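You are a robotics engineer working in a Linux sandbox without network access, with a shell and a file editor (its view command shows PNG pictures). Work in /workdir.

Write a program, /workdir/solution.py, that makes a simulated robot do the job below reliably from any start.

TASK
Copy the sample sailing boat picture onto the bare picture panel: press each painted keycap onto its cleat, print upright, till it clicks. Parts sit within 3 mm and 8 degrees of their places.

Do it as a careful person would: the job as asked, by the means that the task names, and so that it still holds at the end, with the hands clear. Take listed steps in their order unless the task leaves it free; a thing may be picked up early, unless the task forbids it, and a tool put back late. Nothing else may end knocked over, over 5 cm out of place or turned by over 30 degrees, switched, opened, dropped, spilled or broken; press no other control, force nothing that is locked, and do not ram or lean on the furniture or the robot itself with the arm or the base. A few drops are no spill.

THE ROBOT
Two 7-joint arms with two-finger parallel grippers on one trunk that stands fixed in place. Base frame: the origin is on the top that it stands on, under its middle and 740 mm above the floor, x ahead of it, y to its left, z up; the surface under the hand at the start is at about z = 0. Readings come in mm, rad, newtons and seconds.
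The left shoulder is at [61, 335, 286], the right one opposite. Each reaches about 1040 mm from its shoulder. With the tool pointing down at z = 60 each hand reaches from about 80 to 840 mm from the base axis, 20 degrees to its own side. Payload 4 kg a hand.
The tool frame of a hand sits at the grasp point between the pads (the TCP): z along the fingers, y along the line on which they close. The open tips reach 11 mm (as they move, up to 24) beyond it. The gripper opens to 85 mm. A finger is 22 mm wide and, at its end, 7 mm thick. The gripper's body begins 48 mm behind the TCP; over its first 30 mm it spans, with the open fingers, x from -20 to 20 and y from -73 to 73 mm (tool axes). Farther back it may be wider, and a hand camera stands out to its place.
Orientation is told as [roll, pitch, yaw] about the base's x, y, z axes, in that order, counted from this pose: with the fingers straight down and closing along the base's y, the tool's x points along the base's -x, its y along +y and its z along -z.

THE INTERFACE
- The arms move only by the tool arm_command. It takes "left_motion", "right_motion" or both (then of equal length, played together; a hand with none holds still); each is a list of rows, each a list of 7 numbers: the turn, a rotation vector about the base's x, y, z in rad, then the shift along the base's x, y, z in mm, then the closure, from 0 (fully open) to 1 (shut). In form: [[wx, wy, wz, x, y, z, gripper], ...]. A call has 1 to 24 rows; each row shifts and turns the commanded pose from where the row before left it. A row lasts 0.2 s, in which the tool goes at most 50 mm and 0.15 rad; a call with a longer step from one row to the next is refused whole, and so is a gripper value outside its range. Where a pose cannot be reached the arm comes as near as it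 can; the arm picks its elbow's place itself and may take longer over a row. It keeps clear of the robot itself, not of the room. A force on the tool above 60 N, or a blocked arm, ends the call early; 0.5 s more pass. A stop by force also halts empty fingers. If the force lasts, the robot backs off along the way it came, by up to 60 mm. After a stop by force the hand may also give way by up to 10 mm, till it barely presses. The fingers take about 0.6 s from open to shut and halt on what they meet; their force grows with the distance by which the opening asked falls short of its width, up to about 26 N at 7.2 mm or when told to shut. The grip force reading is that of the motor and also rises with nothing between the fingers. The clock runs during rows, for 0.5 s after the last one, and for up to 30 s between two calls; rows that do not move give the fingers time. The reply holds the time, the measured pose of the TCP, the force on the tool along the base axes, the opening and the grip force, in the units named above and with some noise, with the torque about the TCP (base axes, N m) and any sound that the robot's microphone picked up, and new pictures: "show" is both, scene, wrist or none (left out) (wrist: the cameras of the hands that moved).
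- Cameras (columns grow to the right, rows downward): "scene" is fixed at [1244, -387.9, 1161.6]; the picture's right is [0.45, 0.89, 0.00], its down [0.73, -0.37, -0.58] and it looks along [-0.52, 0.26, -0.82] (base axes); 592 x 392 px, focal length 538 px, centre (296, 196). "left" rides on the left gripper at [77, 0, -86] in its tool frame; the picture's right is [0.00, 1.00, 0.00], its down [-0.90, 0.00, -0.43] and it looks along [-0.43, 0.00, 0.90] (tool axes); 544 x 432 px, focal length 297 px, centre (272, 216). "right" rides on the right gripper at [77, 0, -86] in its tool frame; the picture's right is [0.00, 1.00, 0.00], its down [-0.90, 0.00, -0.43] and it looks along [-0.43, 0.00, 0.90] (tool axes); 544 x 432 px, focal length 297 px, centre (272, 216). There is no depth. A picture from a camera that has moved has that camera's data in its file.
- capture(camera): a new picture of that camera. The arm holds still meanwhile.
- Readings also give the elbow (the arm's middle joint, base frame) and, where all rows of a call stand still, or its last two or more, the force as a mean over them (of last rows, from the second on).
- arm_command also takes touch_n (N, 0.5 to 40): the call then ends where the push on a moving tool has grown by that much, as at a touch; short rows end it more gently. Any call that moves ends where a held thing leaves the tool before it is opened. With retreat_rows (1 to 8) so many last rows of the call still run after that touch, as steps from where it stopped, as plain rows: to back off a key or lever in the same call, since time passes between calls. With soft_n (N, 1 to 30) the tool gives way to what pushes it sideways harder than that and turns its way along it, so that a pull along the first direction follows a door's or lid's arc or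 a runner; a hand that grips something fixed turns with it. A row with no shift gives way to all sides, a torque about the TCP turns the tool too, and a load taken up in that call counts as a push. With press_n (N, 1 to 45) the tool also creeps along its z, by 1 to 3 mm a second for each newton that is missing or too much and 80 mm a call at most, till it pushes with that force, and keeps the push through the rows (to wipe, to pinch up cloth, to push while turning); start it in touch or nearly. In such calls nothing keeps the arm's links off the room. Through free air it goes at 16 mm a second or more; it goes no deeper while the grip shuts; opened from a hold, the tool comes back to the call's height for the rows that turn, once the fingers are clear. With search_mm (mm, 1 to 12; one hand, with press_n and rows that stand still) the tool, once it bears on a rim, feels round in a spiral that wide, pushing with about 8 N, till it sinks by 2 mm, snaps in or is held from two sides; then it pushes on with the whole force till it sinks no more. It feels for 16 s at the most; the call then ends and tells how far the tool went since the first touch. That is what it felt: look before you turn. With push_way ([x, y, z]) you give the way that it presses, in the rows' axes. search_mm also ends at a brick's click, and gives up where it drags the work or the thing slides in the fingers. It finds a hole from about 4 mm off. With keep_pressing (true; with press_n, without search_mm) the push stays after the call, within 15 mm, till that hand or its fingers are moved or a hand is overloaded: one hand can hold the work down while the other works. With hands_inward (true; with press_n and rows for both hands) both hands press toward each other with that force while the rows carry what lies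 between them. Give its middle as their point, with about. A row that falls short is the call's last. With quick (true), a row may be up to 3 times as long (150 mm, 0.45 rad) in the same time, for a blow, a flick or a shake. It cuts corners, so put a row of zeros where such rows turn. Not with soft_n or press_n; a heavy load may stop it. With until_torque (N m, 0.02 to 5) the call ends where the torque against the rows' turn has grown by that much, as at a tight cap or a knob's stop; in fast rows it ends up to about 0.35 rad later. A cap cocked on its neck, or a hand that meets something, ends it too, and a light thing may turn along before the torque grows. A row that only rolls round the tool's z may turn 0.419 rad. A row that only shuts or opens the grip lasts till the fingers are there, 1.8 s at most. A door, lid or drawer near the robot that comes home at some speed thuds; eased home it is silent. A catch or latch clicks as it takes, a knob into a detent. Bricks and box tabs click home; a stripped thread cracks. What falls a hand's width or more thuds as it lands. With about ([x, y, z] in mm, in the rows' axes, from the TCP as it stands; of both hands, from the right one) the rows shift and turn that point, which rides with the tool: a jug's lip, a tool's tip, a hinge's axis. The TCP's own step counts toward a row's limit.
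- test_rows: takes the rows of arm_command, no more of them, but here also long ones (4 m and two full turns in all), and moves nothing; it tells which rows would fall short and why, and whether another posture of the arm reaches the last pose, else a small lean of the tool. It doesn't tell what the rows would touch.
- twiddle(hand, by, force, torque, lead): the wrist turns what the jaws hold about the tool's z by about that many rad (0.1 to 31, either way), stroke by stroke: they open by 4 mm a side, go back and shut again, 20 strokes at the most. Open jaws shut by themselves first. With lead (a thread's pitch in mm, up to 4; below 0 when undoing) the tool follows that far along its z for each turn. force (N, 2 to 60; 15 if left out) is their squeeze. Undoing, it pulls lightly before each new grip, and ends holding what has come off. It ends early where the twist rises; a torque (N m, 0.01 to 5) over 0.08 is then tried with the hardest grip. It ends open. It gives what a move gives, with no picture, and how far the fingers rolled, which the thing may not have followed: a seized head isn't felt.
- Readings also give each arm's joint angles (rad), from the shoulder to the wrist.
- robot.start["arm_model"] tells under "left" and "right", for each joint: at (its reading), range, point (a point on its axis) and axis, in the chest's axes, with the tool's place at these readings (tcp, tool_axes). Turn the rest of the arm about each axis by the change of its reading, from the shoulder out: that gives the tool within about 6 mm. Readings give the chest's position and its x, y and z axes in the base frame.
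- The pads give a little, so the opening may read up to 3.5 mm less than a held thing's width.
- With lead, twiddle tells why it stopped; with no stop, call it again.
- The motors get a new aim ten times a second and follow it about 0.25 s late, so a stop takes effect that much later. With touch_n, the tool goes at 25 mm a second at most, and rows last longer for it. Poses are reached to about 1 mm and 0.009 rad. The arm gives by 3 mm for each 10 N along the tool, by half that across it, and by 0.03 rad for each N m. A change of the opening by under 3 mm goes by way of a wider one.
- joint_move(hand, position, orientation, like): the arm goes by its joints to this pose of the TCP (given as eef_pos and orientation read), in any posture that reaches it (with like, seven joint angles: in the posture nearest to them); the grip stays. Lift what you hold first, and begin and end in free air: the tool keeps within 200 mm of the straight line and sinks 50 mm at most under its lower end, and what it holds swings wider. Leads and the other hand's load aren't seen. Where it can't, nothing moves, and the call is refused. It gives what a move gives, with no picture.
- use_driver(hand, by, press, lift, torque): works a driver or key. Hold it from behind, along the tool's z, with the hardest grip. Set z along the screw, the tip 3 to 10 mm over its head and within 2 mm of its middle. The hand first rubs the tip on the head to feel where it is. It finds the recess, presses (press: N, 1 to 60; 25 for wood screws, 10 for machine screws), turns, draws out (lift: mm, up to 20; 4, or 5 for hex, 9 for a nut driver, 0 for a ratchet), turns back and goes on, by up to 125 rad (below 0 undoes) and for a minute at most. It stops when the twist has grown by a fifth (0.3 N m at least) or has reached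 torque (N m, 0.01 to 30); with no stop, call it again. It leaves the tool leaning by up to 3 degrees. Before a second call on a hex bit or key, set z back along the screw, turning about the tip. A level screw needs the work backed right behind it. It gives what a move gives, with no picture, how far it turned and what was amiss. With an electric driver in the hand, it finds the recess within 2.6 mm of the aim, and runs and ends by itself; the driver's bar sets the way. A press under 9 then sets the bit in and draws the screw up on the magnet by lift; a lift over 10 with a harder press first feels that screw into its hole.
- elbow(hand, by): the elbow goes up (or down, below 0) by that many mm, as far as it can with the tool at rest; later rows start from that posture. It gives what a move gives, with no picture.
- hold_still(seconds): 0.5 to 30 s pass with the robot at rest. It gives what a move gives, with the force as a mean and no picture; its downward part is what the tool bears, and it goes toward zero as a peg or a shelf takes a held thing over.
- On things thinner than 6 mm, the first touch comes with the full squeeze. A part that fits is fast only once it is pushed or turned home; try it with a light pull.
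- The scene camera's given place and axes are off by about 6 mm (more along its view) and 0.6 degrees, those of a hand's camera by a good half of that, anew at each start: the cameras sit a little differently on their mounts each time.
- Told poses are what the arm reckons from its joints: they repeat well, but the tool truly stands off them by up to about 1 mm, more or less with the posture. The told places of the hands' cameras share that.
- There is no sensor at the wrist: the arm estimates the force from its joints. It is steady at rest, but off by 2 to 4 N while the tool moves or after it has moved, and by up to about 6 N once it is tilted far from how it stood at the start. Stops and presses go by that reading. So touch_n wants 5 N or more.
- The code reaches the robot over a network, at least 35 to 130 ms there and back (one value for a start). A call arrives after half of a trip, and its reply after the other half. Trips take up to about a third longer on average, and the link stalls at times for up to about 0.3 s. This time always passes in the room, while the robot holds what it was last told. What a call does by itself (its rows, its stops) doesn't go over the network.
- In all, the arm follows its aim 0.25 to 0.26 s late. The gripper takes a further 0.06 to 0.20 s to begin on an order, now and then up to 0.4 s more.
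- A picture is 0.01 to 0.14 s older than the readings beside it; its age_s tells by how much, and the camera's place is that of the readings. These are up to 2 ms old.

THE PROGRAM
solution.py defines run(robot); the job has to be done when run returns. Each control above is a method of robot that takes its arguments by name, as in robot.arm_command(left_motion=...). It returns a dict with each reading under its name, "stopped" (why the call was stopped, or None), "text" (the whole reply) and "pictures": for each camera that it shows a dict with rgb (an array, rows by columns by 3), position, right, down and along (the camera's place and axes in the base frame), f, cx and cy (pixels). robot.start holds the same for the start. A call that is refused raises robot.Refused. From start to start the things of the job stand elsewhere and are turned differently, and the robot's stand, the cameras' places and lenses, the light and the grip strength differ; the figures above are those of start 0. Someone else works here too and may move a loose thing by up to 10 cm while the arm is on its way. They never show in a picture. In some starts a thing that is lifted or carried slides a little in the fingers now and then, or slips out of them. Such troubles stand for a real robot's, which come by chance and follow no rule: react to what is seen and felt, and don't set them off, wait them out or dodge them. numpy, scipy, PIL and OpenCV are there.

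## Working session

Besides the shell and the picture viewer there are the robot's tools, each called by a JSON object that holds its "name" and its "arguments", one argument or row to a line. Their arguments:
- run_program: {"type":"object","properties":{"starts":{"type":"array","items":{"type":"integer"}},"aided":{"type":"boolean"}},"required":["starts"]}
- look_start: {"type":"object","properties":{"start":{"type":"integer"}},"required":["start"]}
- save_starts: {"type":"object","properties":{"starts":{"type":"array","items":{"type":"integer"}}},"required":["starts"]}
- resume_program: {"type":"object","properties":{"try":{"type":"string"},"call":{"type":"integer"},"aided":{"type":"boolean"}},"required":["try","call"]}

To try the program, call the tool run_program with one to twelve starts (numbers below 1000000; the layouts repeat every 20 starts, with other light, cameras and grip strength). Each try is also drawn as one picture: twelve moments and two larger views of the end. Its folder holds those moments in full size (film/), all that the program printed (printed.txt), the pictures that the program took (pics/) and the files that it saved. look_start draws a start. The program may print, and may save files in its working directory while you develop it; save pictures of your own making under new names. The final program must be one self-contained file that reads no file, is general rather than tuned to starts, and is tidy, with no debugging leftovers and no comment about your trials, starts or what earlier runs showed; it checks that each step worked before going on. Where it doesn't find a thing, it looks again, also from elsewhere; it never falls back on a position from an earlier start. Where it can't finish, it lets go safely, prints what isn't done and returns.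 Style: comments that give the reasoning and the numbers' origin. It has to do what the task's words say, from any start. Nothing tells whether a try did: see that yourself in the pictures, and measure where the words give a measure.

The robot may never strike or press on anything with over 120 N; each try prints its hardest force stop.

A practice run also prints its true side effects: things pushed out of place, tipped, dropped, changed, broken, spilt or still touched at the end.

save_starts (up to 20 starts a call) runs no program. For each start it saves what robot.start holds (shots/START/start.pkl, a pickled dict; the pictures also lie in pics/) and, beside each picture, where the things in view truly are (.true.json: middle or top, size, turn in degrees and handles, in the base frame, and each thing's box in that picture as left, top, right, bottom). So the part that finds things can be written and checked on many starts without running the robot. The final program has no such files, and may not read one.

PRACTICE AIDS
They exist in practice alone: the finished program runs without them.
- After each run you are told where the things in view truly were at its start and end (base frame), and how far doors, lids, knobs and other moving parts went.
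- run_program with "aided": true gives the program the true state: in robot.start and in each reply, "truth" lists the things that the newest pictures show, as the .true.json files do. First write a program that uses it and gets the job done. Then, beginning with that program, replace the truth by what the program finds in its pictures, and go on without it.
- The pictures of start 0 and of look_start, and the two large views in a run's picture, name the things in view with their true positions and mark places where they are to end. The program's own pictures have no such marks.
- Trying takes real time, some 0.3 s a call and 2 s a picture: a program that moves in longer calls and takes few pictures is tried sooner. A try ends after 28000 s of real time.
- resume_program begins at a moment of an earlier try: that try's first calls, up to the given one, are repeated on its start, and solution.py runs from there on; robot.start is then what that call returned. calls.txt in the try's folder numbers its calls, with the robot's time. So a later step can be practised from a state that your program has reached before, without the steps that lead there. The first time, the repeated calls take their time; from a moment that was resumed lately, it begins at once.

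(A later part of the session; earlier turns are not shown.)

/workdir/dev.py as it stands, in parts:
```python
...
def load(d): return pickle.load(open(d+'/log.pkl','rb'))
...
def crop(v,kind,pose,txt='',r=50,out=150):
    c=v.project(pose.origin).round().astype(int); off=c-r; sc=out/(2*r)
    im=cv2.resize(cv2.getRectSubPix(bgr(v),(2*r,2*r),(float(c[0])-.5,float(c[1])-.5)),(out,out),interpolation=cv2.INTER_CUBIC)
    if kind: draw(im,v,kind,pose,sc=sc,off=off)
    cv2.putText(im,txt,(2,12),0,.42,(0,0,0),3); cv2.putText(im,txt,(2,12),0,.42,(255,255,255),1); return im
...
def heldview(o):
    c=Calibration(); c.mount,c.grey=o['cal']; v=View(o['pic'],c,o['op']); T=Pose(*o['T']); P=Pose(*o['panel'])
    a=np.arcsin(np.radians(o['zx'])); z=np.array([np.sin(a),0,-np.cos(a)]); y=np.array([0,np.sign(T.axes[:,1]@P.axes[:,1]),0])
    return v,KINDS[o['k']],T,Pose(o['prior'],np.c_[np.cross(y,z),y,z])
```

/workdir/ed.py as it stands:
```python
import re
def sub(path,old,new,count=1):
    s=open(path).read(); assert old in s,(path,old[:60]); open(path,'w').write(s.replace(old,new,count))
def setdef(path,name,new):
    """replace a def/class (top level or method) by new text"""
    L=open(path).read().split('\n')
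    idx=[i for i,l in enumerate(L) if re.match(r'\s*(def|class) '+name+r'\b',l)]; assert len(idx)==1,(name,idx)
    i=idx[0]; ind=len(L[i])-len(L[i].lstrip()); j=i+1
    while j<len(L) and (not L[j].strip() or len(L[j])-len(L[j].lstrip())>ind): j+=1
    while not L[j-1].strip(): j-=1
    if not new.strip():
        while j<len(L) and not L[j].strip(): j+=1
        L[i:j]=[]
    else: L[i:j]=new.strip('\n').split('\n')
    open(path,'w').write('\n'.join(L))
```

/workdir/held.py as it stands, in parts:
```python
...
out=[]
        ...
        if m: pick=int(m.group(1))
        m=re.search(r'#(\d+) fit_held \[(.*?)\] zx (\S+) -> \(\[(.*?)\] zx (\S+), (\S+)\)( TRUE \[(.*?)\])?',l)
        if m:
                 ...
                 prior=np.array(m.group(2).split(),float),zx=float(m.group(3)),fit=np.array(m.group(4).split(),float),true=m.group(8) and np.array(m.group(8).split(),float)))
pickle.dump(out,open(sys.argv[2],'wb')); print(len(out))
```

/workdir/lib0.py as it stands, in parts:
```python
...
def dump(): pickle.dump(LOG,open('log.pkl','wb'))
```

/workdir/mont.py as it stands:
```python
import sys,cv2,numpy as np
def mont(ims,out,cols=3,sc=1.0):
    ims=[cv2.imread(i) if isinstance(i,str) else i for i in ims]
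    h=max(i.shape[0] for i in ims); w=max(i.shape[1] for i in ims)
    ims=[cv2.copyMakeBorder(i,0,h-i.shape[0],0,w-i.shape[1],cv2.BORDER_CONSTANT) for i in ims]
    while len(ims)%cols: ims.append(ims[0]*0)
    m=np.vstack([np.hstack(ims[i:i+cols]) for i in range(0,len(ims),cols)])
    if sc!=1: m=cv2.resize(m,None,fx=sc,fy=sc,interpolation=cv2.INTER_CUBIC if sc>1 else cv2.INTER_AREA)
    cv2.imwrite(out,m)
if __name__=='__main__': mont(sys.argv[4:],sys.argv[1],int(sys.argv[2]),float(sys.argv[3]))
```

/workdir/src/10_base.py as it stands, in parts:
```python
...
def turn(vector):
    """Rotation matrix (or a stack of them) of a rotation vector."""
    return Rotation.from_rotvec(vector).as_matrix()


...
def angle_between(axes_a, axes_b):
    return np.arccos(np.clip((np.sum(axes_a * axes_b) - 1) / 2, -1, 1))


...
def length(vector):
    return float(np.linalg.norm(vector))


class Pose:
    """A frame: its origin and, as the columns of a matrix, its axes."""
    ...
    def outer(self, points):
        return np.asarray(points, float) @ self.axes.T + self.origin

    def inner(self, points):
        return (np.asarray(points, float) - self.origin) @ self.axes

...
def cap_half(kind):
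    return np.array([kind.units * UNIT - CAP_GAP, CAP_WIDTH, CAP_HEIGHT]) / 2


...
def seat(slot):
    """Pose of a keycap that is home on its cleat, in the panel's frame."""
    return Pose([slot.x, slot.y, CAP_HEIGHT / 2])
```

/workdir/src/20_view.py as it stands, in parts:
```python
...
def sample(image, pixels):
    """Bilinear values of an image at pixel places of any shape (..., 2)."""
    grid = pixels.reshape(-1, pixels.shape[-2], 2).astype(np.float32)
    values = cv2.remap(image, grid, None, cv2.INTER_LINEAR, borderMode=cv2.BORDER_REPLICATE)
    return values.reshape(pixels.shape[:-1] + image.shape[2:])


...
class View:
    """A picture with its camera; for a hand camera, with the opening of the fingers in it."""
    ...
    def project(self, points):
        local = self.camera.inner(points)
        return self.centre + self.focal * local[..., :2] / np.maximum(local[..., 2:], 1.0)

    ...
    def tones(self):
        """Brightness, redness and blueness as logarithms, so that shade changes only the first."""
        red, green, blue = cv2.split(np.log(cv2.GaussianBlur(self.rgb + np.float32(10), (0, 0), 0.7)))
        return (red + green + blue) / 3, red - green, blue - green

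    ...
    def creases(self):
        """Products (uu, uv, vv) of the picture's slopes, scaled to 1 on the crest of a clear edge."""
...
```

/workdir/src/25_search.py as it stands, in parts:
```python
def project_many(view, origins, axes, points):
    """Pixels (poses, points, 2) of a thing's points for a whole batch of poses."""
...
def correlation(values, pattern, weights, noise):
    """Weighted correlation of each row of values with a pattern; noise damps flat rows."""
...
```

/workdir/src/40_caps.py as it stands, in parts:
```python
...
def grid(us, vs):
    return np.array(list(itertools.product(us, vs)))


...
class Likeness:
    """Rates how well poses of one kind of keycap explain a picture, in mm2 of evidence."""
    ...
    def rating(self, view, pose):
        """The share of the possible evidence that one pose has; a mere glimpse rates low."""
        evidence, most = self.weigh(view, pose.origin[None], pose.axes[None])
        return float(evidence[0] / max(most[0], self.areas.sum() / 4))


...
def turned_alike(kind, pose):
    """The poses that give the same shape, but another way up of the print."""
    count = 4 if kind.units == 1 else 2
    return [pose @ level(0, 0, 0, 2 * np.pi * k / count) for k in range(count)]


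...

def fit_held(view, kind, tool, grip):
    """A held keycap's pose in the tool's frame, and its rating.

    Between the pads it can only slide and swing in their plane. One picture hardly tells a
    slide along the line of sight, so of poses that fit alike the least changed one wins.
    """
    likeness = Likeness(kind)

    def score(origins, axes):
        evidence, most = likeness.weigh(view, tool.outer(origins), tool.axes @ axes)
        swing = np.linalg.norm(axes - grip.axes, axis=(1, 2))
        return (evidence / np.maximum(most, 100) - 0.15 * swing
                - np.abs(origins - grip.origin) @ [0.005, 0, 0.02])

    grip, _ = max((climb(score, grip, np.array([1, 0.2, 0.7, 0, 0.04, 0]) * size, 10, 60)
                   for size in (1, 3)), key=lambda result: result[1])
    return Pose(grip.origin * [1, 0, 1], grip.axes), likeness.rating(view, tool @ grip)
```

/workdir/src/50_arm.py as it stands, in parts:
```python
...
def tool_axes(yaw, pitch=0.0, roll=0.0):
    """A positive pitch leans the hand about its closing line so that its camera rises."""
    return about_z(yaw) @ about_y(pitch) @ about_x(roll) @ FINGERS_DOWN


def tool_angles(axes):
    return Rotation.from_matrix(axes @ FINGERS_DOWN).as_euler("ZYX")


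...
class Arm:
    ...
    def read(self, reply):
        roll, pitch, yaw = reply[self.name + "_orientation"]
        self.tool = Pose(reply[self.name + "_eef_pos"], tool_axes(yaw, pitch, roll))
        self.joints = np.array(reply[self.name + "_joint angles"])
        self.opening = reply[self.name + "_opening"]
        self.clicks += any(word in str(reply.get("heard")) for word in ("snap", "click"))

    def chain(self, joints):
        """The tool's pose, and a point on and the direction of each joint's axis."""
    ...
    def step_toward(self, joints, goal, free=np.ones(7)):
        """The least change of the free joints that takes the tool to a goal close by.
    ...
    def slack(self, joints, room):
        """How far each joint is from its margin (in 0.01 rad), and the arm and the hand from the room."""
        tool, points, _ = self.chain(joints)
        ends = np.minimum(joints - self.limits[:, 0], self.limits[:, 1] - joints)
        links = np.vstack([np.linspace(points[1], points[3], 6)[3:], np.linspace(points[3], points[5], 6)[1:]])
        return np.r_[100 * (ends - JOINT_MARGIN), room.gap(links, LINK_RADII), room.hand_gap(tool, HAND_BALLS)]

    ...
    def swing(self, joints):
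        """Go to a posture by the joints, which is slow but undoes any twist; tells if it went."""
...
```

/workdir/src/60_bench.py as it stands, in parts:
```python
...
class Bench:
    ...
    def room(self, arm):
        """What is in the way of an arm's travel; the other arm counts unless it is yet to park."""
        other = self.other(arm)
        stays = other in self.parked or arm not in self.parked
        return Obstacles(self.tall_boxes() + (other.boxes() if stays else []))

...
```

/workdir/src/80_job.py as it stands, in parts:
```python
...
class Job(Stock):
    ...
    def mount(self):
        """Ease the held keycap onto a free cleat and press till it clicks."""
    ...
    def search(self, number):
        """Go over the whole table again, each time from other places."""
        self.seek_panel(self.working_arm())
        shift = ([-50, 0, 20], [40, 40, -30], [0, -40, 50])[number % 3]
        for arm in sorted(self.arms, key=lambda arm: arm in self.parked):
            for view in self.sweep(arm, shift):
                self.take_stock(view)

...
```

View /workdir/m.png

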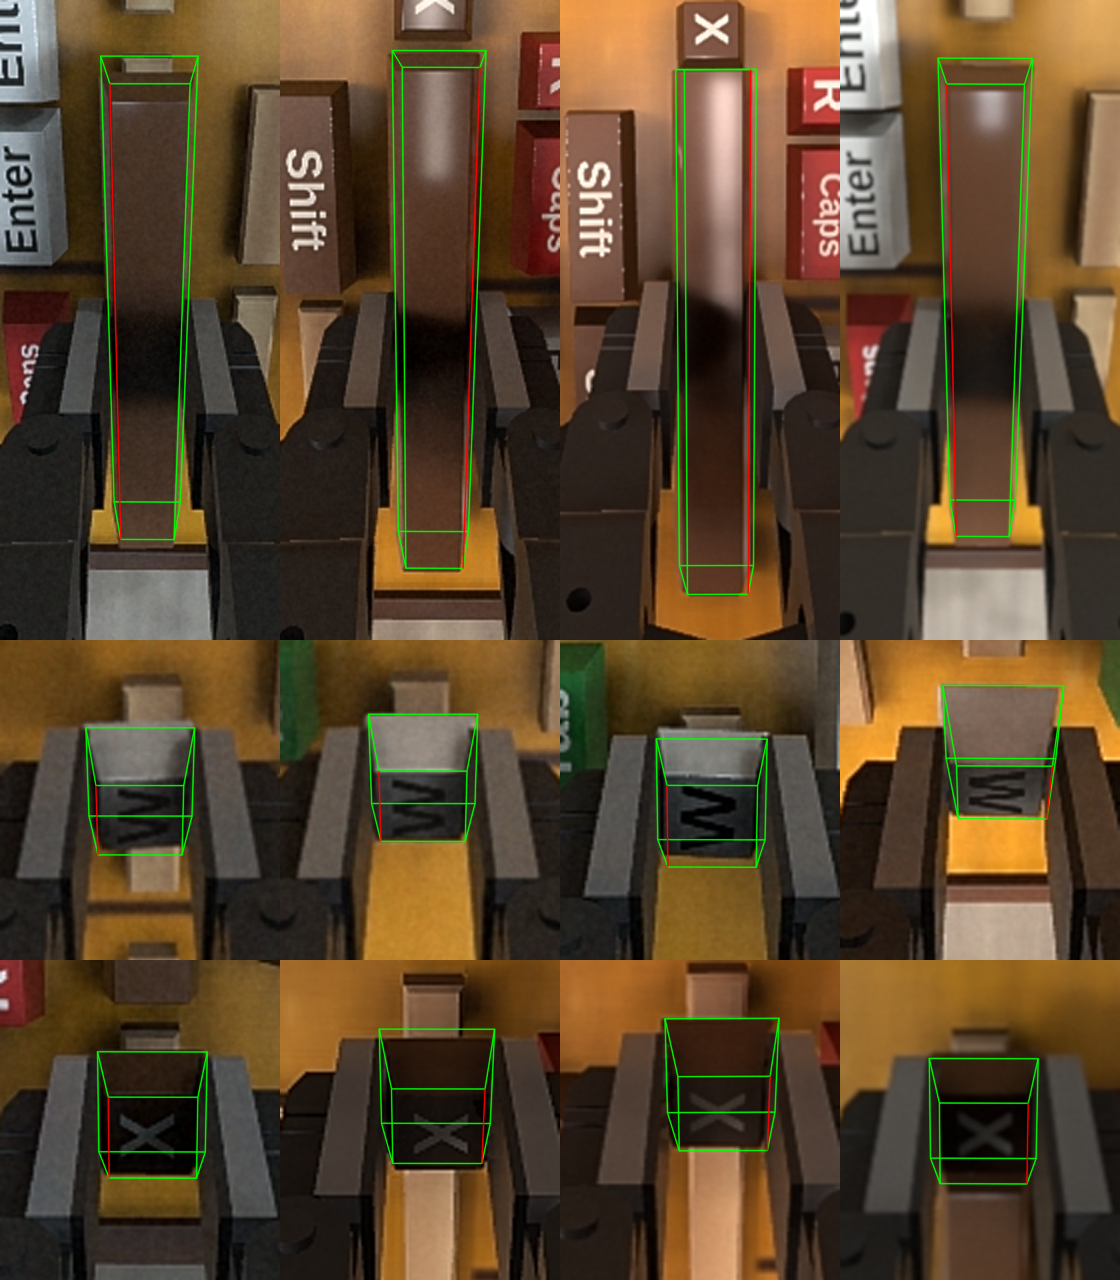

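```bash
cd /workdir && python - <<'E'
from ed import *
sub('held.py',"pickle.dump(out","""        m=re.search(r'#(\\d+) +! mount .*snap',l)
        if m: snap=int(m.group(1))
        m=re.search(r'#(\\d+) seen_on .*@(\\S+),(\\S+) off',l)
        if m and out[-1]['i']<snap and int(m.group(1))-snap<6 and 'click' not in out[-1]:
            o=out[-1]; r=L[snap][3]; h=o['h']; T=Pose(r[h+'_eef_pos'],tool_axes(*r[h+'_orientation'][::-1]))
            P=Pose(*[s for s in S if s['n']==int(m.group(1))][-1]['panel']); s=min(SLOTS,key=lambda s:abs(s.x-float(m.group(2)))+abs(s.y-float(m.group(3))))
            o['click']=T.inner((P@seat(s)).origin)
pickle.dump(out""")
setdef('src/40_caps.py','fit_held','''
def fit_held(view, kind, tool, grip, doubt):
    """A held keycap's pose in the tool's frame, and its rating; doubt is how far off grip may be.

    Between the pads it can only slide and swing in their plane. The hand's shadow hides its
    paint there, so this goes by the print and by the three edges that run from pad to pad.
    One picture hardly tells a slide along the line of sight: the least changed pose wins.
    """
    x, _, z = cap_half(kind)
    near = np.sign(grip.axes[0, 0])         # the end that faces the camera
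    edges = np.array([[near * along, across, height] for across in np.linspace(-5, 5, 7)
                      for along, height in ((x, -z), (x - CAP_TAPER, z), (CAP_TAPER - x, z))])
    changes = np.array(list(itertools.product(np.arange(-8, 8.1, 0.25), [0], np.arange(-4, 4.1, 0.5),
                                              [0], np.arange(-0.2, 0.21, 0.02), [0])))
    origins, axes = grip.origin + changes[:, :3], turn(changes[:, 3:]) @ grip.axes
    pixels = project_many(view, tool.outer(origins), tool.axes @ axes, edges)
    ratings = sample(np.ascontiguousarray(view.creases[..., 2]), pixels).mean(1)
    values = ratings - 0.04 * np.log1p((changes[:, ::2] / [doubt, doubt, 0.03 * doubt]) ** 2) @ [1, 2, 2]
    best = np.argsort(-values)[:600]
    if kind.legend:
        points, ink, _ = Likeness(kind).patterns[1]
        pixels = project_many(view, tool.outer(origins[best]), tool.axes @ axes[best], points)
        values[best] += 0.5 * np.maximum(correlation(sample(view.tones[0], pixels), ink, np.ones(pixels.shape[:2]), 0.05), 0)
    best = np.argmax(values)
    return Pose(origins[best], axes[best]), float(ratings[best])
''')
E
python held.py 'runs/011*' held11.pkl; cat > t15.py <<'E'
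exec(open('dev.py').read())
H=[o for f in sys.argv[1:] for o in pickle.load(open(f,'rb'))]; R=[]; ims=[]; t0=time.time()
for o in H:
    v,kind,T,g=heldview(o); slip=o['op0']-o['op']
    f,r=fit_held(v,kind,T,g,1+2*(slip>.5)); up=g.axes[:,2]; al=np.cross([0,1,0],-up)
    e=[(p-o['click'])@al for p in (g.origin,o['fit'],f.origin)] if 'click' in o else [np.nan]*3
    R.append([o['k'],r,*e])
    if abs(e[2])>1.2 or slip>.5 or r<.5 or length(f.origin-g.origin)>2:
        print(o['d'],o['i'],kind.name,'slip %.1f'%slip,f.origin-g.origin,'%.0f'%np.degrees(angle_between(f.axes,g.axes)),'r %.2f'%r,np.array(e),None if o['true'] is None else o['true']-g.origin)
        ims.append(crop(v,kind,T@f,str(o['i']),r=40 if kind.units<2.5 else 140,out=220))
R=np.array(R); print((time.time()-t0)/len(H))
for k in range(9):
    q=R[R[:,0]==k]; print('%-16s'%KINDS[k].name,len(q),'r %.2f %.2f'%(q[:,1].min(),q[:,1].mean()),np.nanmean(q[:,2:],0),np.nanstd(q[:,2:],0),np.nanmax(np.abs(q[:,2:]),0))
mont(ims,'m.png',6)
E
python t15.py held11.pkl
```

```text
120
011_start0 215 brown space bar slip 0.3 [-3.  0.  0.] 0 r 0.66 [ 2.69 -3.61 -0.31] [-2.9 -0.3 -0.6]
011_start0 299 red R slip 0.0 [-2.75  0.    0.5 ] 0 r 0.54 [ 2.17 -0.38 -0.43] [-1.1  0.3 -0.5]
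011_start15 163 white Enter slip 1.0 [-0.25  0.   -0.5 ] 1 r 0.72 [-0.17 -1.27 -0.42] [ 0.2  0.2 -0.5]
011_start15 408 red Caps slip 0.0 [-1.  0.  1.] 1 r 0.78 [-0.3 -0.4 -1.3] [ 0.5  0.6 -1. ]
011_start3 91 white W slip 0.8 [-3.5  0.   1. ] 1 r 0.77 [nan nan nan] [-1.2  0.3 -2.4]
011_start3 141 red Caps slip 0.0 [-1.25  0.    1.  ] 1 r 0.70 [-0.37 -0.87 -1.62] [ 0.9  0.3 -0.5]
011_start3 197 red Caps slip 0.8 [-2.25  0.    0.5 ] 1 r 0.76 [ 0.17 -1.93 -2.08] [ 0.6 -0.2 -2.6]
011_start3 240 brown space bar slip 0.8 [-1.5  0.  -1. ] 2 r 0.73 [nan nan nan] [ 0.3  0.6 -2.2]
011_start3 329 brown Shift slip 0.0 [ 2.   0.  -0.5] 1 r 0.67 [-1.06 -0.12  0.8 ] [ 1.2 -0.3 -0.5]
011_start7 184 red R slip 0.0 [-1.   0.   0.5] 0 r 0.65 [-0.28 -0.78 -1.28] None
011_start7 257 red Caps slip 0.0 [0.75 0.   1.  ] 2 r 0.76 [-2.17 -0.67 -1.42] [ 0.5 -0.5 -0.5]
011_start7 289 white Enter slip 0.8 [-2.25  0.    0.5 ] 1 r 0.75 [2.29 0.39 0.04] None
011_start7 303 blue Back slip 0.0 [-2.25  0.    0.  ] 0 r 0.77 [ 1.38 -0.72 -0.87] [ 0.   0.9 -0.5]
011_start7 334 white Enter slip 0.0 [ 3.  0. -1.] 0 r 0.74 [-2.22  0.13  0.26] [ 0.7 -0.2 -0.2]
011_start7 409 white W slip 0.0 [-2.75  0.    0.  ] 0 r 0.63 [ 2.6  -0.2  -0.15] [-1.4  0.7 -0.7]
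011_start7 457 brown space bar slip 0.0 [4.  0.  0.5] 0 r 0.56 [-3.62 -3.23  0.41] [ 2.9 -0.3 -1.7]
011_start8 77 brown X slip 0.0 [-0.25  0.    0.5 ] 0 r 0.60 [1.9  1.5  1.65] [1.  0.3 0.3]
011_start8 108 white Enter slip 0.0 [-2.25  0.    0.  ] 1 r 0.73 [ 1.65 -0.85 -0.6 ] [-0.4  0.1 -0.8]
011_start8 129 brown X slip 0.0 [-2.75  0.    0.  ] 1 r 0.73 [ 2.27 -0.83 -0.48] [-1.1  0.1 -1.3]
011_start8 186 red Caps slip 0.0 [0.5 0.  0. ] 2 r 0.77 [-2.59 -1.89 -2.09] [ 0.5 -0.7 -1.2]
011_start8 217 red Caps slip 0.0 [-2.75  0.    1.  ] 1 r 0.70 [ 1.92  0.02 -0.83] [-1.2  0.  -0.5]
011_start8 299 green Tab slip 0.0 [-1.75  0.    1.5 ] 1 r 0.79 [-1.33 -2.23 -3.08] None
011_start8 399 red R slip 0.0 [0.5 0.  1.5] 0 r 0.77 [-2.52 -1.52 -2.02] None
0.05650298595428467
blue Back        17 r 0.51 0.70 [ 0.32 -0.12 -0.27] [0.6  0.62 0.55] [1.38 1.13 1.05]
brown Shift      11 r 0.51 0.64 [ 0.01 -0.36 -0.39] [0.66 0.39 0.48] [1.21 1.4  0.9 ]
brown space bar  6 r 0.56 0.71 [-0.16 -1.47 -0.11] [2.03 1.61 0.33] [3.62 3.61 0.57]
brown X          11 r 0.52 0.62 [ 0.31 -0.63 -0.38] [1.06 0.97 0.74] [2.27 2.74 1.65]
white Enter      26 r 0.53 0.68 [ 0.03 -0.26 -0.16] [1.07 0.57 0.48] [2.29 1.59 0.93]
white W          18 r 0.55 0.66 [ 0.14 -0.43 -0.45] [1.19 0.43 0.36] [2.6  1.03 1.  ]
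red Caps         12 r 0.64 0.73 [-0.04 -0.39 -0.87] [1.3  0.81 0.81] [2.59 1.93 2.09]
red R            13 r 0.54 0.63 [ 0.13 -0.28 -0.52] [1.22 0.7  0.86] [2.52 1.52 2.02]
green Tab        6 r 0.72 0.77 [-0.35 -0.68 -1.14] [0.73 0.8  0.93] [1.33 2.23 3.08]
```

```bash
cd /workdir && python - <<'E'
from ed import *
setdef('src/40_caps.py','fit_held','''
def fit_held(view, kind, tool, grip):
    """A held keycap's pose in the tool's frame, and its rating.

    Between the pads it can only slide and swing in their plane. The hand's shadow hides its
    paint there, so this goes by the print and by the three edges that run from pad to pad.
    One picture cannot tell how deep it sits as well: that stays as given.
    """
    x, _, z = cap_half(kind)
    near = np.sign(grip.axes[0, 0])         # the end that faces the camera
    edges = np.array([[near * along, across, height] for across in np.linspace(-5, 5, 7)
                      for along, height in ((x, -z), (x - CAP_TAPER, z), (CAP_TAPER - x, z))])
    slides, swings = grid(np.arange(-9, 9.1, 0.2), np.arange(-0.3, 0.31, 0.01)).T
    origins = grip.origin + np.outer(slides, grip.axes[:, 0])
    axes = turn(np.outer(swings, [0, 1, 0])) @ grip.axes
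    pixels = project_many(view, tool.outer(origins), tool.axes @ axes, edges)
    ratings = sample(view.creases, pixels)[..., 2].mean(1)
    # Of poses that fit alike, the least changed one wins.
    values = ratings - 0.04 * np.log1p((slides / 2) ** 2) - 0.08 * np.log1p((swings / 0.04) ** 2)
    if kind.legend:
        best = np.argsort(-values)[:500]
        points, ink, _ = Likeness(kind).patterns[1]
        shades = sample(view.tones[0], project_many(view, tool.outer(origins[best]), tool.axes @ axes[best], points))
        values[best] += 0.5 * np.maximum(correlation(shades, ink, np.ones_like(shades), 0.05), 0)
    best = np.argmax(values)
    return Pose(origins[best], axes[best]), float(ratings[best])
''')
sub('t15.py',"f,r=fit_held(v,kind,T,g,1+2*(slip>.5));","g=g@Pose([0,0,max(slip-.1,0)*2.83-3.5*max(slip-.5,0)+.3]); f,r=fit_held(v,kind,T,g);")
sub('t15.py',"    R.append(","""    if kind.legend:
        pts,ink,_=Likeness(kind).patterns[1]; c=[correlation(sample(v.tones[0],v.project((T@p).outer(pts))[None]),ink,np.ones((1,len(ink))),.05)[0] for p in turned_alike(kind,f)]
        if kind==KEY_X: c=c[:2]
        if c[0]<max(c[1:])+.1 or c[0]<.45: print('   print',kind.name,np.array(c))
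    R.append(""")
sub('t15.py',"length(f.origin-g.origin)>2","length(f.origin-g.origin)>3")
E
python t15.py held11.pkl
```

```text
   print red Caps [0.45 0.19]
   print white Enter [0.34 0.3 ]
   print blue Back [0.37 0.25]
   print white Enter [0.44 0.25]
011_start0 215 brown space bar slip 0.3 [-3.  0.  0.] 1 r 0.69 [ 2.69 -3.61 -0.31] [-2.9  -0.3   0.27]
011_start0 270 red Caps slip 0.4 [2. 0. 0.] 1 r 0.54 [-0.21  0.69  1.79] [ 1.   -0.5   1.35]
   print blue Back [0.39 0.23]
   print white Enter [0.4  0.27]
   print blue Back [0.36 0.17]
011_start1 124 blue Back slip 0.0 [0.59 0.   0.08] 5 r 0.72 [0.73 1.13 1.33] [-0.64 -0.3   0.6 ]
   print white Enter [0.29 0.21]
   print blue Back [0.28 0.11]
   print blue Back [0.17 0.25]
011_start15 114 red R slip 0.0 [0.39 0.   0.08] 0 r 0.63 [0.85 1.07 1.25] None
011_start15 163 white Enter slip 1.0 [0.2 0.  0. ] 0 r 0.72 [-0.17 -1.27  0.03] [0.2 0.2 0.6]
011_start15 180 brown X slip 0.0 [0.2 0.  0. ] 1 r 0.48 [ 0.47 -0.83  0.67] [-0.4 -0.5  0.8]
   print white Enter [0.35 0.3 ]
011_start3 91 white W slip 0.8 [-2.  0.  0.] 1 r 0.68 [nan nan nan] [-1.2   0.3  -1.17]
   print white Enter [0.23 0.31]
   print blue Back [0.39 0.36]
011_start3 197 red Caps slip 0.8 [-1.  0.  0.] 2 r 0.69 [ 0.17 -1.93 -0.83] [ 0.6  -0.2  -1.37]
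   print white Enter [0.4  0.24]
   print white Enter [0.39 0.27]
011_start3 240 brown space bar slip 0.8 [-1.4  0.   0. ] 2 r 0.71 [nan nan nan] [ 0.3   0.6  -0.97]
   print blue Back [0.28 0.17]
   print brown Shift [0.36 0.33]
   print white Enter [0.18 0.32]
011_start7 100 brown X slip 0.0 [-0.4  0.   0. ] 0 r 0.74 [-0.8 -1.3 -1.2] [0.  0.1 0.7]
011_start7 120 brown X slip 0.0 [-0.2  0.   0. ] 1 r 0.49 [-0.06 -0.96 -0.26] [-0.2 -0.2 -0.2]
   print white Enter [0.41 0.27]
011_start7 289 white Enter slip 0.8 [-0.8  0.   0. ] 0 r 0.67 [2.29 0.39 1.49] None
   print blue Back [0.39 0.24]
   print red Caps [0.38 0.3 ]
   print white Enter [0.3  0.01]
011_start7 457 brown space bar slip 0.0 [3.77 0.   0.47] 1 r 0.57 [-3.62 -3.23  0.18] [ 2.86 -0.3  -1.4 ]
011_start8 77 brown X slip 0.0 [0.2 0.  0. ] 0 r 0.53 [1.9 1.5 2.1] [1.  0.3 0.6]
   print white Enter [0.27 0.29]
   print white Enter [0.43 0.27]
011_start8 186 red Caps slip 0.0 [0.6 0.  0. ] 2 r 0.77 [-2.59 -1.89 -1.99] [ 0.5 -0.7 -0.9]
011_start8 299 green Tab slip 0.0 [-0.4  0.   0. ] 2 r 0.65 [-1.33 -2.23 -1.73] None
0.04583353598912557
blue Back        17 r 0.53 0.69 [ 0.32 -0.12 -0.03] [0.6  0.62 0.62] [1.38 1.13 1.33]
brown Shift      11 r 0.53 0.60 [ 0.01 -0.36 -0.06] [0.66 0.39 0.36] [1.21 1.4  0.66]
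brown space bar  6 r 0.57 0.71 [-0.16 -1.47 -0.16] [2.03 1.61 0.25] [3.62 3.61 0.53]
brown X          11 r 0.48 0.58 [ 0.31 -0.63  0.1 ] [1.06 0.97 0.77] [2.27 2.74 2.1 ]
white Enter      26 r 0.54 0.67 [ 0.03 -0.26 -0.02] [1.07 0.57 0.61] [2.29 1.59 1.49]
white W          18 r 0.57 0.66 [ 0.14 -0.43 -0.18] [1.19 0.43 0.43] [2.6  1.03 0.9 ]
red Caps         12 r 0.54 0.66 [-0.04 -0.39 -0.01] [1.3  0.81 0.91] [2.59 1.93 1.99]
red R            13 r 0.52 0.59 [ 0.13 -0.28 -0.03] [1.22 0.7  0.66] [2.52 1.52 1.25]
green Tab        6 r 0.61 0.66 [-0.35 -0.68 -0.22] [0.73 0.8  0.79] [1.33 2.23 1.73]
```

```bash
cd /workdir; grep -h -v "s arm_command$\|s joint_move$" runs/011_*/calls.txt | cut -d' ' -f4- | cut -c1-200 | sed 's/[0-9]\+/N/g' | sort | uniq -c | sort -rn | head; grep -c "swing.*True" runs/011*/trace.txt;  grep -c "swing.*False" runs/011*/trace.txt; grep -B3 "no way" runs/011_start{8,15}/trace.txt | cut -c10-220 | sed 's/.trace.txt//'
```

```text
runs/011_start0/trace.txt:12
runs/011_start1/trace.txt:11
runs/011_start15/trace.txt:22
runs/011_start3/trace.txt:16
runs/011_start7/trace.txt:23
runs/011_start8/trace.txt:50
runs/011_start0/trace.txt:0
runs/011_start1/trace.txt:4
runs/011_start15/trace.txt:0
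runs/011_start3/trace.txt:6
runs/011_start7/trace.txt:0
runs/011_start8/trace.txt:35
start8- 783.8 #312 pick right [833.6 -45.9  48.6] F [-1.3  0.   1.8] open 16.8
start8- 791.2 #315 feel 6N False right [203.6 163.   29.1] F [-1.7  0.1  1.8] open 16.8
start8- 793.5 #317 set_down right [203.3 162.7  51.3] F [-0.7 -0.6 -0.1] open 29.6 [-114.4  -37.3   -0.2]
start8: 793.5 #317 SETBACK in advance no way for the right arm
start8: 795.3 #318 SETBACK in recover no way for the right arm

start15-
start15- 649.8 #262 identify 1 brown space bar [776.9  78.6  15.5] yaw 104 tilt 0 r 0.70
start15- 652.9 #263 identify 2 brown space bar [778.7  79.7  -5. ] yaw 104 tilt 156 r 0.56
start15: 652.9 #263 SETBACK in study no way to take the brown space bar

start15- 810.1 #326 identify 1 red Caps [477.3 128.1   7.7] yaw -171 tilt 100 r 0.79
start15- 814.2 #327 identify 2 red Caps [477.6 128.1   7.7] yaw -171 tilt 100 r 0.73
start15- 819.9 #329 swing right True [ 0.1  0.2  0.   1.1 -0.   1.8  1.5]
start15: 820.7 #330 SETBACK in study no way for the left arm

start15- 852.4 #342 pick left [704.  144.   33.8] F [-0.7  0.1  2.5] open 36.5
start15- 863.2 #346 feel 6N False left [277.9 -77.5  33.7] F [-0.6 -0.7  1.4] open 36.5
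start15- 865.6 #348 set_down left [278.1 -77.1  55.7] F [-0.9  0.1 -0.3] open 49.2 [-101.5  -40.1   -0.3]
start15: 865.6 #348 SETBACK in advance no way for the left arm
start15: 867.2 #349 SETBACK in recover no way for the left arm

start15-
start15- 908.3 #367 identify 1 red Caps [477.4 129.2   7.7] yaw 9 tilt 100 r 0.79
start15- 912.4 #368 identify 2 red Caps [477.6 129.    7.7] yaw -171 tilt 100 r 0.71
start15: 912.4 #368 SETBACK in study no way for the left arm
```

```bash
cd /workdir && cat > t16.py <<'E'
exec(open('dev.py').read())
import re
class F: pass
R=[]
for d in sorted(glob.glob('runs/011*')):
    L=load(d); f=F(); f.start=L[0][3]; A={n:Arm(f,n) for n in ('left','right')}; seen=set()
    for l in open(d+'/trace.txt'):
        m=re.search(r'#(\d+) swing (\w+) (\w+) \[(.*)\]',l)
        if m:
            ok=m.group(3)=='True'; i=int(m.group(1))-ok; a=A[m.group(2)]; q0=np.array(L[i][3][a.name+'_joint angles']); q1=np.array(m.group(4).split(),float)
            P=np.array([a.chain(q)[0].origin for q in np.linspace(q0,q1,30)]); u=P[-1]-P[0]; t=np.clip((P-P[0])@u/(u@u),0,1)
            dev=np.linalg.norm(P-P[0]-t[:,None]*u,axis=1).max(); sink=min(P[0,2],P[-1,2])-P[:,2].min()
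            R.append((ok,dev,sink,np.abs(q1-q0).max()))
            key=(tuple(q1),tuple(q0.round(0)))
            if not ok and key not in seen: seen.add(key); print(d[-2:],i,a.name,q0.round(1),q1,P[0].round(),P[-1].round(),round(dev),round(sink))
R=np.array(R); print(R[R[:,0]==1].max(0))
E
python t16.py; grep -n -i "refus" runs/011_start8/calls.txt | head -3; cat jm.py | head -30
```

```text
t1 275 left [ 0.1  1.1  0.   0.6 -0.4  1.3 -2. ] [0.5 0.6 0.  1.9 0.5 0.4 2.3] [797. 185. 126.] [536. 134.  89.] 19 0
t1 276 left [ 0.1  1.1  0.   0.3 -0.4  1.5 -2.1] [0.5 0.6 0.  1.9 0.5 0.4 2.3] [796. 184. 208.] [536. 134.  89.] 36 0
t1 277 left [ 0.1  1.1  0.   0.3 -0.4  1.5 -2.1] [0.6 0.5 0.  1.5 0.  1.1 0.1] [797. 185. 212.] [472.  46. 215.] 50 0
t1 340 right [ 0.3  1.3 -0.6  0.2  0.7  1.4  2.8] [ 0.5  1.1  0.   0.7 -0.2  1.6 -0.5] [824. -52. 172.] [559.  14. 112.] 29 1
t3 343 left [ 0.2  1.2  0.1  0.4 -0.4  1.3 -2.2] [0.5 0.6 0.  1.9 0.5 0.4 2.2] [813. 123. 129.] [536. 134.  89.] 23 0
t3 380 left [ 0.6  1.2  0.5  0.7  2.6 -1.   0.1] [ 0.6  0.5  0.   1.5  0.   1.1 -0.2] [786.  16.  96.] [472.  46. 215.] 290 0
t3 382 left [ 0.5  1.1  0.6  0.4  2.6 -1.3 -0. ] [ 0.6  0.5  0.   1.5  0.   1.1 -0.2] [787.  17. 212.] [472.  46. 215.] 298 0
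t3 383 left [ 0.5  1.1  0.6  0.4  2.6 -1.3 -0. ] [ 0.6  0.1  0.   1.9 -0.   1.1 -0.3] [786.  17. 218.] [340. 136. 264.] 327 0
t3 384 left [ 0.5  1.2  0.6  0.1  2.6 -1.5 -0.1] [ 0.6  0.1  0.   1.9 -0.   1.1 -0.3] [787.  15. 253.] [340. 136. 264.] 357 0
t8 281 left [ 0.5  1.1  0.4  0.7 -0.5  1.1 -2.7] [ 1.   0.6 -0.3  2.   0.9  0.4  1.7] [759. -13. 128.] [ 269. -110.   80.] 28 2
t8 325 right [ 0.3  1.2  0.1  0.7 -0.2  0.8  0.2] [ 1.1  0.6 -0.3  2.1 -1.3 -0.2  1.2] [862. -99.  97.] [198. 170.  88.] 198 0
t8 327 right [ 0.3  1.1  0.1  0.5 -0.2  1.1  0.2] [ 1.1  0.6 -0.3  2.1 -1.3 -0.2  1.2] [ 862. -100.  211.] [198. 170.  88.] 225 0
t8 329 right [ 0.6  0.5 -0.   1.5  0.   1.1  0.7] [ 1.1  0.6 -0.3  2.1 -1.3 -0.2  1.2] [470. -60. 200.] [198. 170.  88.] 89 0
t8 335 right [ 0.5  0.1 -0.   1.9  0.   1.1  1.2] [ 1.1  0.6 -0.3  2.1 -1.3 -0.2  1.2] [ 331. -149.  260.] [198. 170.  88.] 74 0
t8 341 right [ 0.3  0.2 -0.   1.3  0.   1.6  1.2] [ 1.1  0.6 -0.3  2.1 -1.3 -0.2  1.2] [ 440. -200.  399.] [198. 170.  88.] 148 0
t8 413 left [ 0.2  1.2  0.1  0.4 -0.6  1.1 -2.2] [1.2 0.5 0.  2.4 2.9 0.5 0.1] [867.  64. 168.] [ 267. -106.  120.] 102 23
t8 415 left [ 0.6  0.5 -0.   1.5  0.   1.1 -1.1] [1.2 0.5 0.  2.4 2.9 0.5 0.1] [470.  60. 199.] [ 267. -106.  120.] 99 0
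t8 417 left [ 0.6  0.5 -0.   1.5  0.   1.1 -0.5] [1.2 0.5 0.  2.4 2.9 0.5 0.1] [470.  61. 199.] [ 267. -106.  120.] 99 0
t8 421 left [ 0.5  0.1 -0.1  1.9  0.   1.1 -0.1] [1.2 0.5 0.  2.4 2.9 0.5 0.1] [330. 150. 259.] [ 267. -106.  120.] 188 0
t8 425 left [ 0.5  0.1 -0.1  1.9  0.   1.1  0. ] [1.2 0.5 0.  2.4 2.9 0.5 0.1] [330. 150. 259.] [ 267. -106.  120.] 188 0
t8 427 left [ 0.3  0.2  0.   1.3 -0.   1.6  0.1] [1.2 0.5 0.  2.4 2.9 0.5 0.1] [440. 200. 400.] [ 267. -106.  120.] 207 0
t8 432 left [ 0.3  0.2  0.   1.3 -0.   1.6  0.1] [ 0.7  0.6  0.   2.2  1.5 -0.5  2.6] [439. 201. 404.] [303. -70.  84.] 230 0
t8 435 left [ 0.5  0.5 -0.1  1.5  0.   1.1  1.3] [ 0.7  0.6  0.   2.2  1.5 -0.5  2.6] [470.  60. 199.] [303. -70.  84.] 113 0
t8 437 left [ 0.6  0.5  0.   1.5 -0.   1.1  1.9] [ 0.7  0.6  0.   2.2  1.5 -0.5  2.6] [470.  60. 200.] [303. -70.  84.] 113 0
t8 441 left [ 0.5  0.1 -0.   1.9  0.   1.1  2.4] [ 0.7  0.6  0.   2.2  1.5 -0.5  2.6] [329. 150. 260.] [303. -70.  84.] 178 0
t8 447 left [ 0.3  0.2 -0.   1.3  0.   1.6  2.5] [ 0.7  0.6  0.   2.2  1.5 -0.5  2.6] [440. 200. 399.] [303. -70.  84.] 227 0
[  1.   317.47  15.12   5.43]

def run(robot):
    a=Arm(robot,'right')
    for pos,yaw in (([680,-300,200],2.6),([300,-100,200],-1.0),([350,-500,200],0.0)):
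        g=Pose(pos,tool_axes(yaw)); q=a.joints.copy(); q[2]=0
        for _ in range(30):
            d=a.step_toward(q,g,np.arange(7)!=2); q=wrap(q+d/max(1,np.abs(d).max()/.5))
        q0=a.joints; t0=LOG[-1][3]['clock']
        r=robot.joint_move(hand='right',position=pos,orientation=[0,0,yaw],like=q.tolist()); a.read(r)
        print('from',q0.round(2).tolist(),'like',q.round(2).tolist(),'diff',(a.joints-q).round(3).tolist(),a.tool.origin-g.origin,'dt',r['clock']-t0,'rt',LOG[-1][4],[k for k in r if not k.startswith(('left_','right_'))])
```

```bash
cd /workdir && cat >> dev.py <<'E'
class Kin:
    """kinematic stand-in for the robot"""
    class Refused(Exception): pass
    def __init__(s,start): s.start=start; s.t=0; s.swings=0
    def reply(s):
        r=dict(stopped=None,pictures={})
        for a in s.arms:
            T=s.T[a.name]; r[a.name+'_eef_pos']=T.origin; r[a.name+'_orientation']=tool_angles(T.axes)[::-1]; r[a.name+'_joint angles']=s.q[a.name]; r[a.name+'_opening']=85
            C=T@Pose(CAMERA,np.array([[0,1,0],[-.9,0,-.43],[-.43,0,.9]]).T)
            r['pictures'][a.name]=dict(rgb=np.zeros((432,544,3)),position=C.origin,right=C.axes[:,0],down=C.axes[:,1],along=C.axes[:,2],f=297,cx=272,cy=216)
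        return r
    def arm_command(s,**kw):
        a=[a for a in s.arms if a.name+'_motion' in kw][0]; T,q=s.T[a.name],s.q[a.name]
        for r in kw[a.name+'_motion']:
            assert length(r[3:6])<50 and (length(r[:3])<.15), r
            T=Pose(T.origin+r[3:6],turn(r[:3])@T.axes); s.t+=.2
            for _ in range(3): q=q+a.step_toward(q,T)
        s.T[a.name],s.q[a.name]=T,q; s.t+=.6; return s.reply()
    def joint_move(s,hand,position,orientation,like):
        s.t+=1+3*np.abs(s.q[hand]-like).max(); s.swings+=1
        s.q[hand]=np.array(like); s.T[hand]=Pose(position,tool_axes(*orientation[::-1])); return s.reply()
_C={}
def restore(d,n):
    if d not in _C: _C.clear(); _C[d]=load(d),pickle.load(open(d+'/state.pkl','rb'))
    L,S=_C[d]; st=[s for s in S if s['n']<=n][-1]; k=Kin(L[0][3]); j=Job(k); k.arms=j.arms
    j.panel,j.board,j.sample=[st[x] and Pose(*st[x]) for x in ('panel','board','sample')]; j.side=st['side']; j.filled={SLOTS[i] for i in st['filled']}
    j.loose=[Cap(KINDS[c],Pose(*p),r) for c,p,r in st['loose']]; j.parked={a for a in j.arms if a.name in st['parked']}
    for a in j.arms: a.read(L[n][3]); a.calibration.mount[:],a.calibration.grey[:]=st['cal'][a.name]
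    k.T={a.name:a.tool for a in j.arms}; k.q={a.name:a.joints for a in j.arms}
    return j,L
def viewat(j,L,n):
    r=L[n][3]; a=[a for a in j.arms if a.name in r['pictures']][0]; return View(r['pictures'][a.name],a.calibration,r[a.name+'_opening'])
E
cat > t17.py <<'E'
exec(open('dev.py').read())
for d,n in (('3',290),('8',317),('8',318),('15',330),('15',348),('15',349),('15',368)):
    j,L=restore('runs/011_start'+d,n)
    print(d,n,[a.name for a in j.parked])
    for a in j.arms: print('   ',a.name,a.tool.origin.round(),np.degrees(tool_angles(a.tool.axes)).round(),a.joints.round(2),a.slack(a.joints,j.room(a)).round()[6:])
E
python t17.py
```

```text
3 290 ['right']
    left [ 246. -245.   37.] [-174.    0.   -0.] [ 1.1   1.   -0.34  1.2   0.34  1.   -1.58] [139.  50.  59.]
    right [ 439. -290.  470.] [ 1. -0.  0.] [-0.51  0.28 -0.92  1.11  0.23  1.85  2.83] [ 15. 255. 351.]
8 317 ['left']
    left [441. 290. 470.] [52.  0. -0.] [ 0.04  0.19 -0.08  1.13  0.01  1.83  2.12] [ 86. 201. 344.]
    right [203. 163.  51.] [-114.  -37.   -0.] [ 1.28  1.28  0.13  0.64 -0.17  1.87 -0.05] [292.  26.  46.]
8 318 ['left']
    left [441. 290. 470.] [52.  0. -0.] [ 0.04  0.19 -0.08  1.13  0.01  1.83  2.12] [ 86. 201. 344.]
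    right [204. 163.  90.] [-114.  -37.   -0.] [ 1.28  1.23  0.13  0.62 -0.17  1.94 -0.06] [291.  27.  61.]
15 330 ['right']
    left [440. 290. 470.] [-76.   0.  -0.] [ 0.29  0.19  0.24  1.13 -0.04  1.83 -1.86] [111. 183. 371.]
    right [ 440. -290.  470.] [-90.  -0.   0.] [ 0.09  0.19 -0.02  1.13  0.    1.83  1.46] [151.  34.  81.]
15 348 ['right']
    left [278. -77.  56.] [-102.  -40.   -0.] [ 1.28  0.9   0.86  2.26 -1.8   1.25 -0.47] [250.  15.  46.]
    right [ 440. -290.  470.] [-90.  -0.   0.] [ 0.09  0.19 -0.02  1.12  0.    1.83  1.46] [151.  34.  81.]
15 349 ['right']
    left [278. -77.  90.] [-102.  -40.   -0.] [ 1.32  0.8   0.92  2.26 -1.71  1.22 -0.56] [241.   1.  80.]
    right [ 440. -290.  470.] [-90.  -0.   0.] [ 0.09  0.19 -0.02  1.12  0.    1.83  1.46] [151.  34.  81.]
15 368 ['right']
    left [477. 111.  78.] [-90.   0.   0.] [ 0.61  0.66  0.2   1.74 -0.18  0.76 -1.89] [109. 164. 112.]
    right [ 440. -290.  471.] [-90.  -0.   0.] [ 0.09  0.19 -0.02  1.12  0.01  1.83  1.46] [151.  34.  81.]
```

```bash
cd /workdir && python - <<'E'
exec(open('dev.py').read())
ims=[cv2.imread(f) for f in ['start0/pics/000_scene.png']+sorted(glob.glob('runs/011_start8/film/*'))[5:6]]
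print([i.shape for i in ims]); ims=[cv2.resize(i,(592,392)) for i in ims]; cv2.imwrite('m.png',np.hstack(ims))
E
```

```text
[(392, 592, 3), (400, 640, 3)]
```

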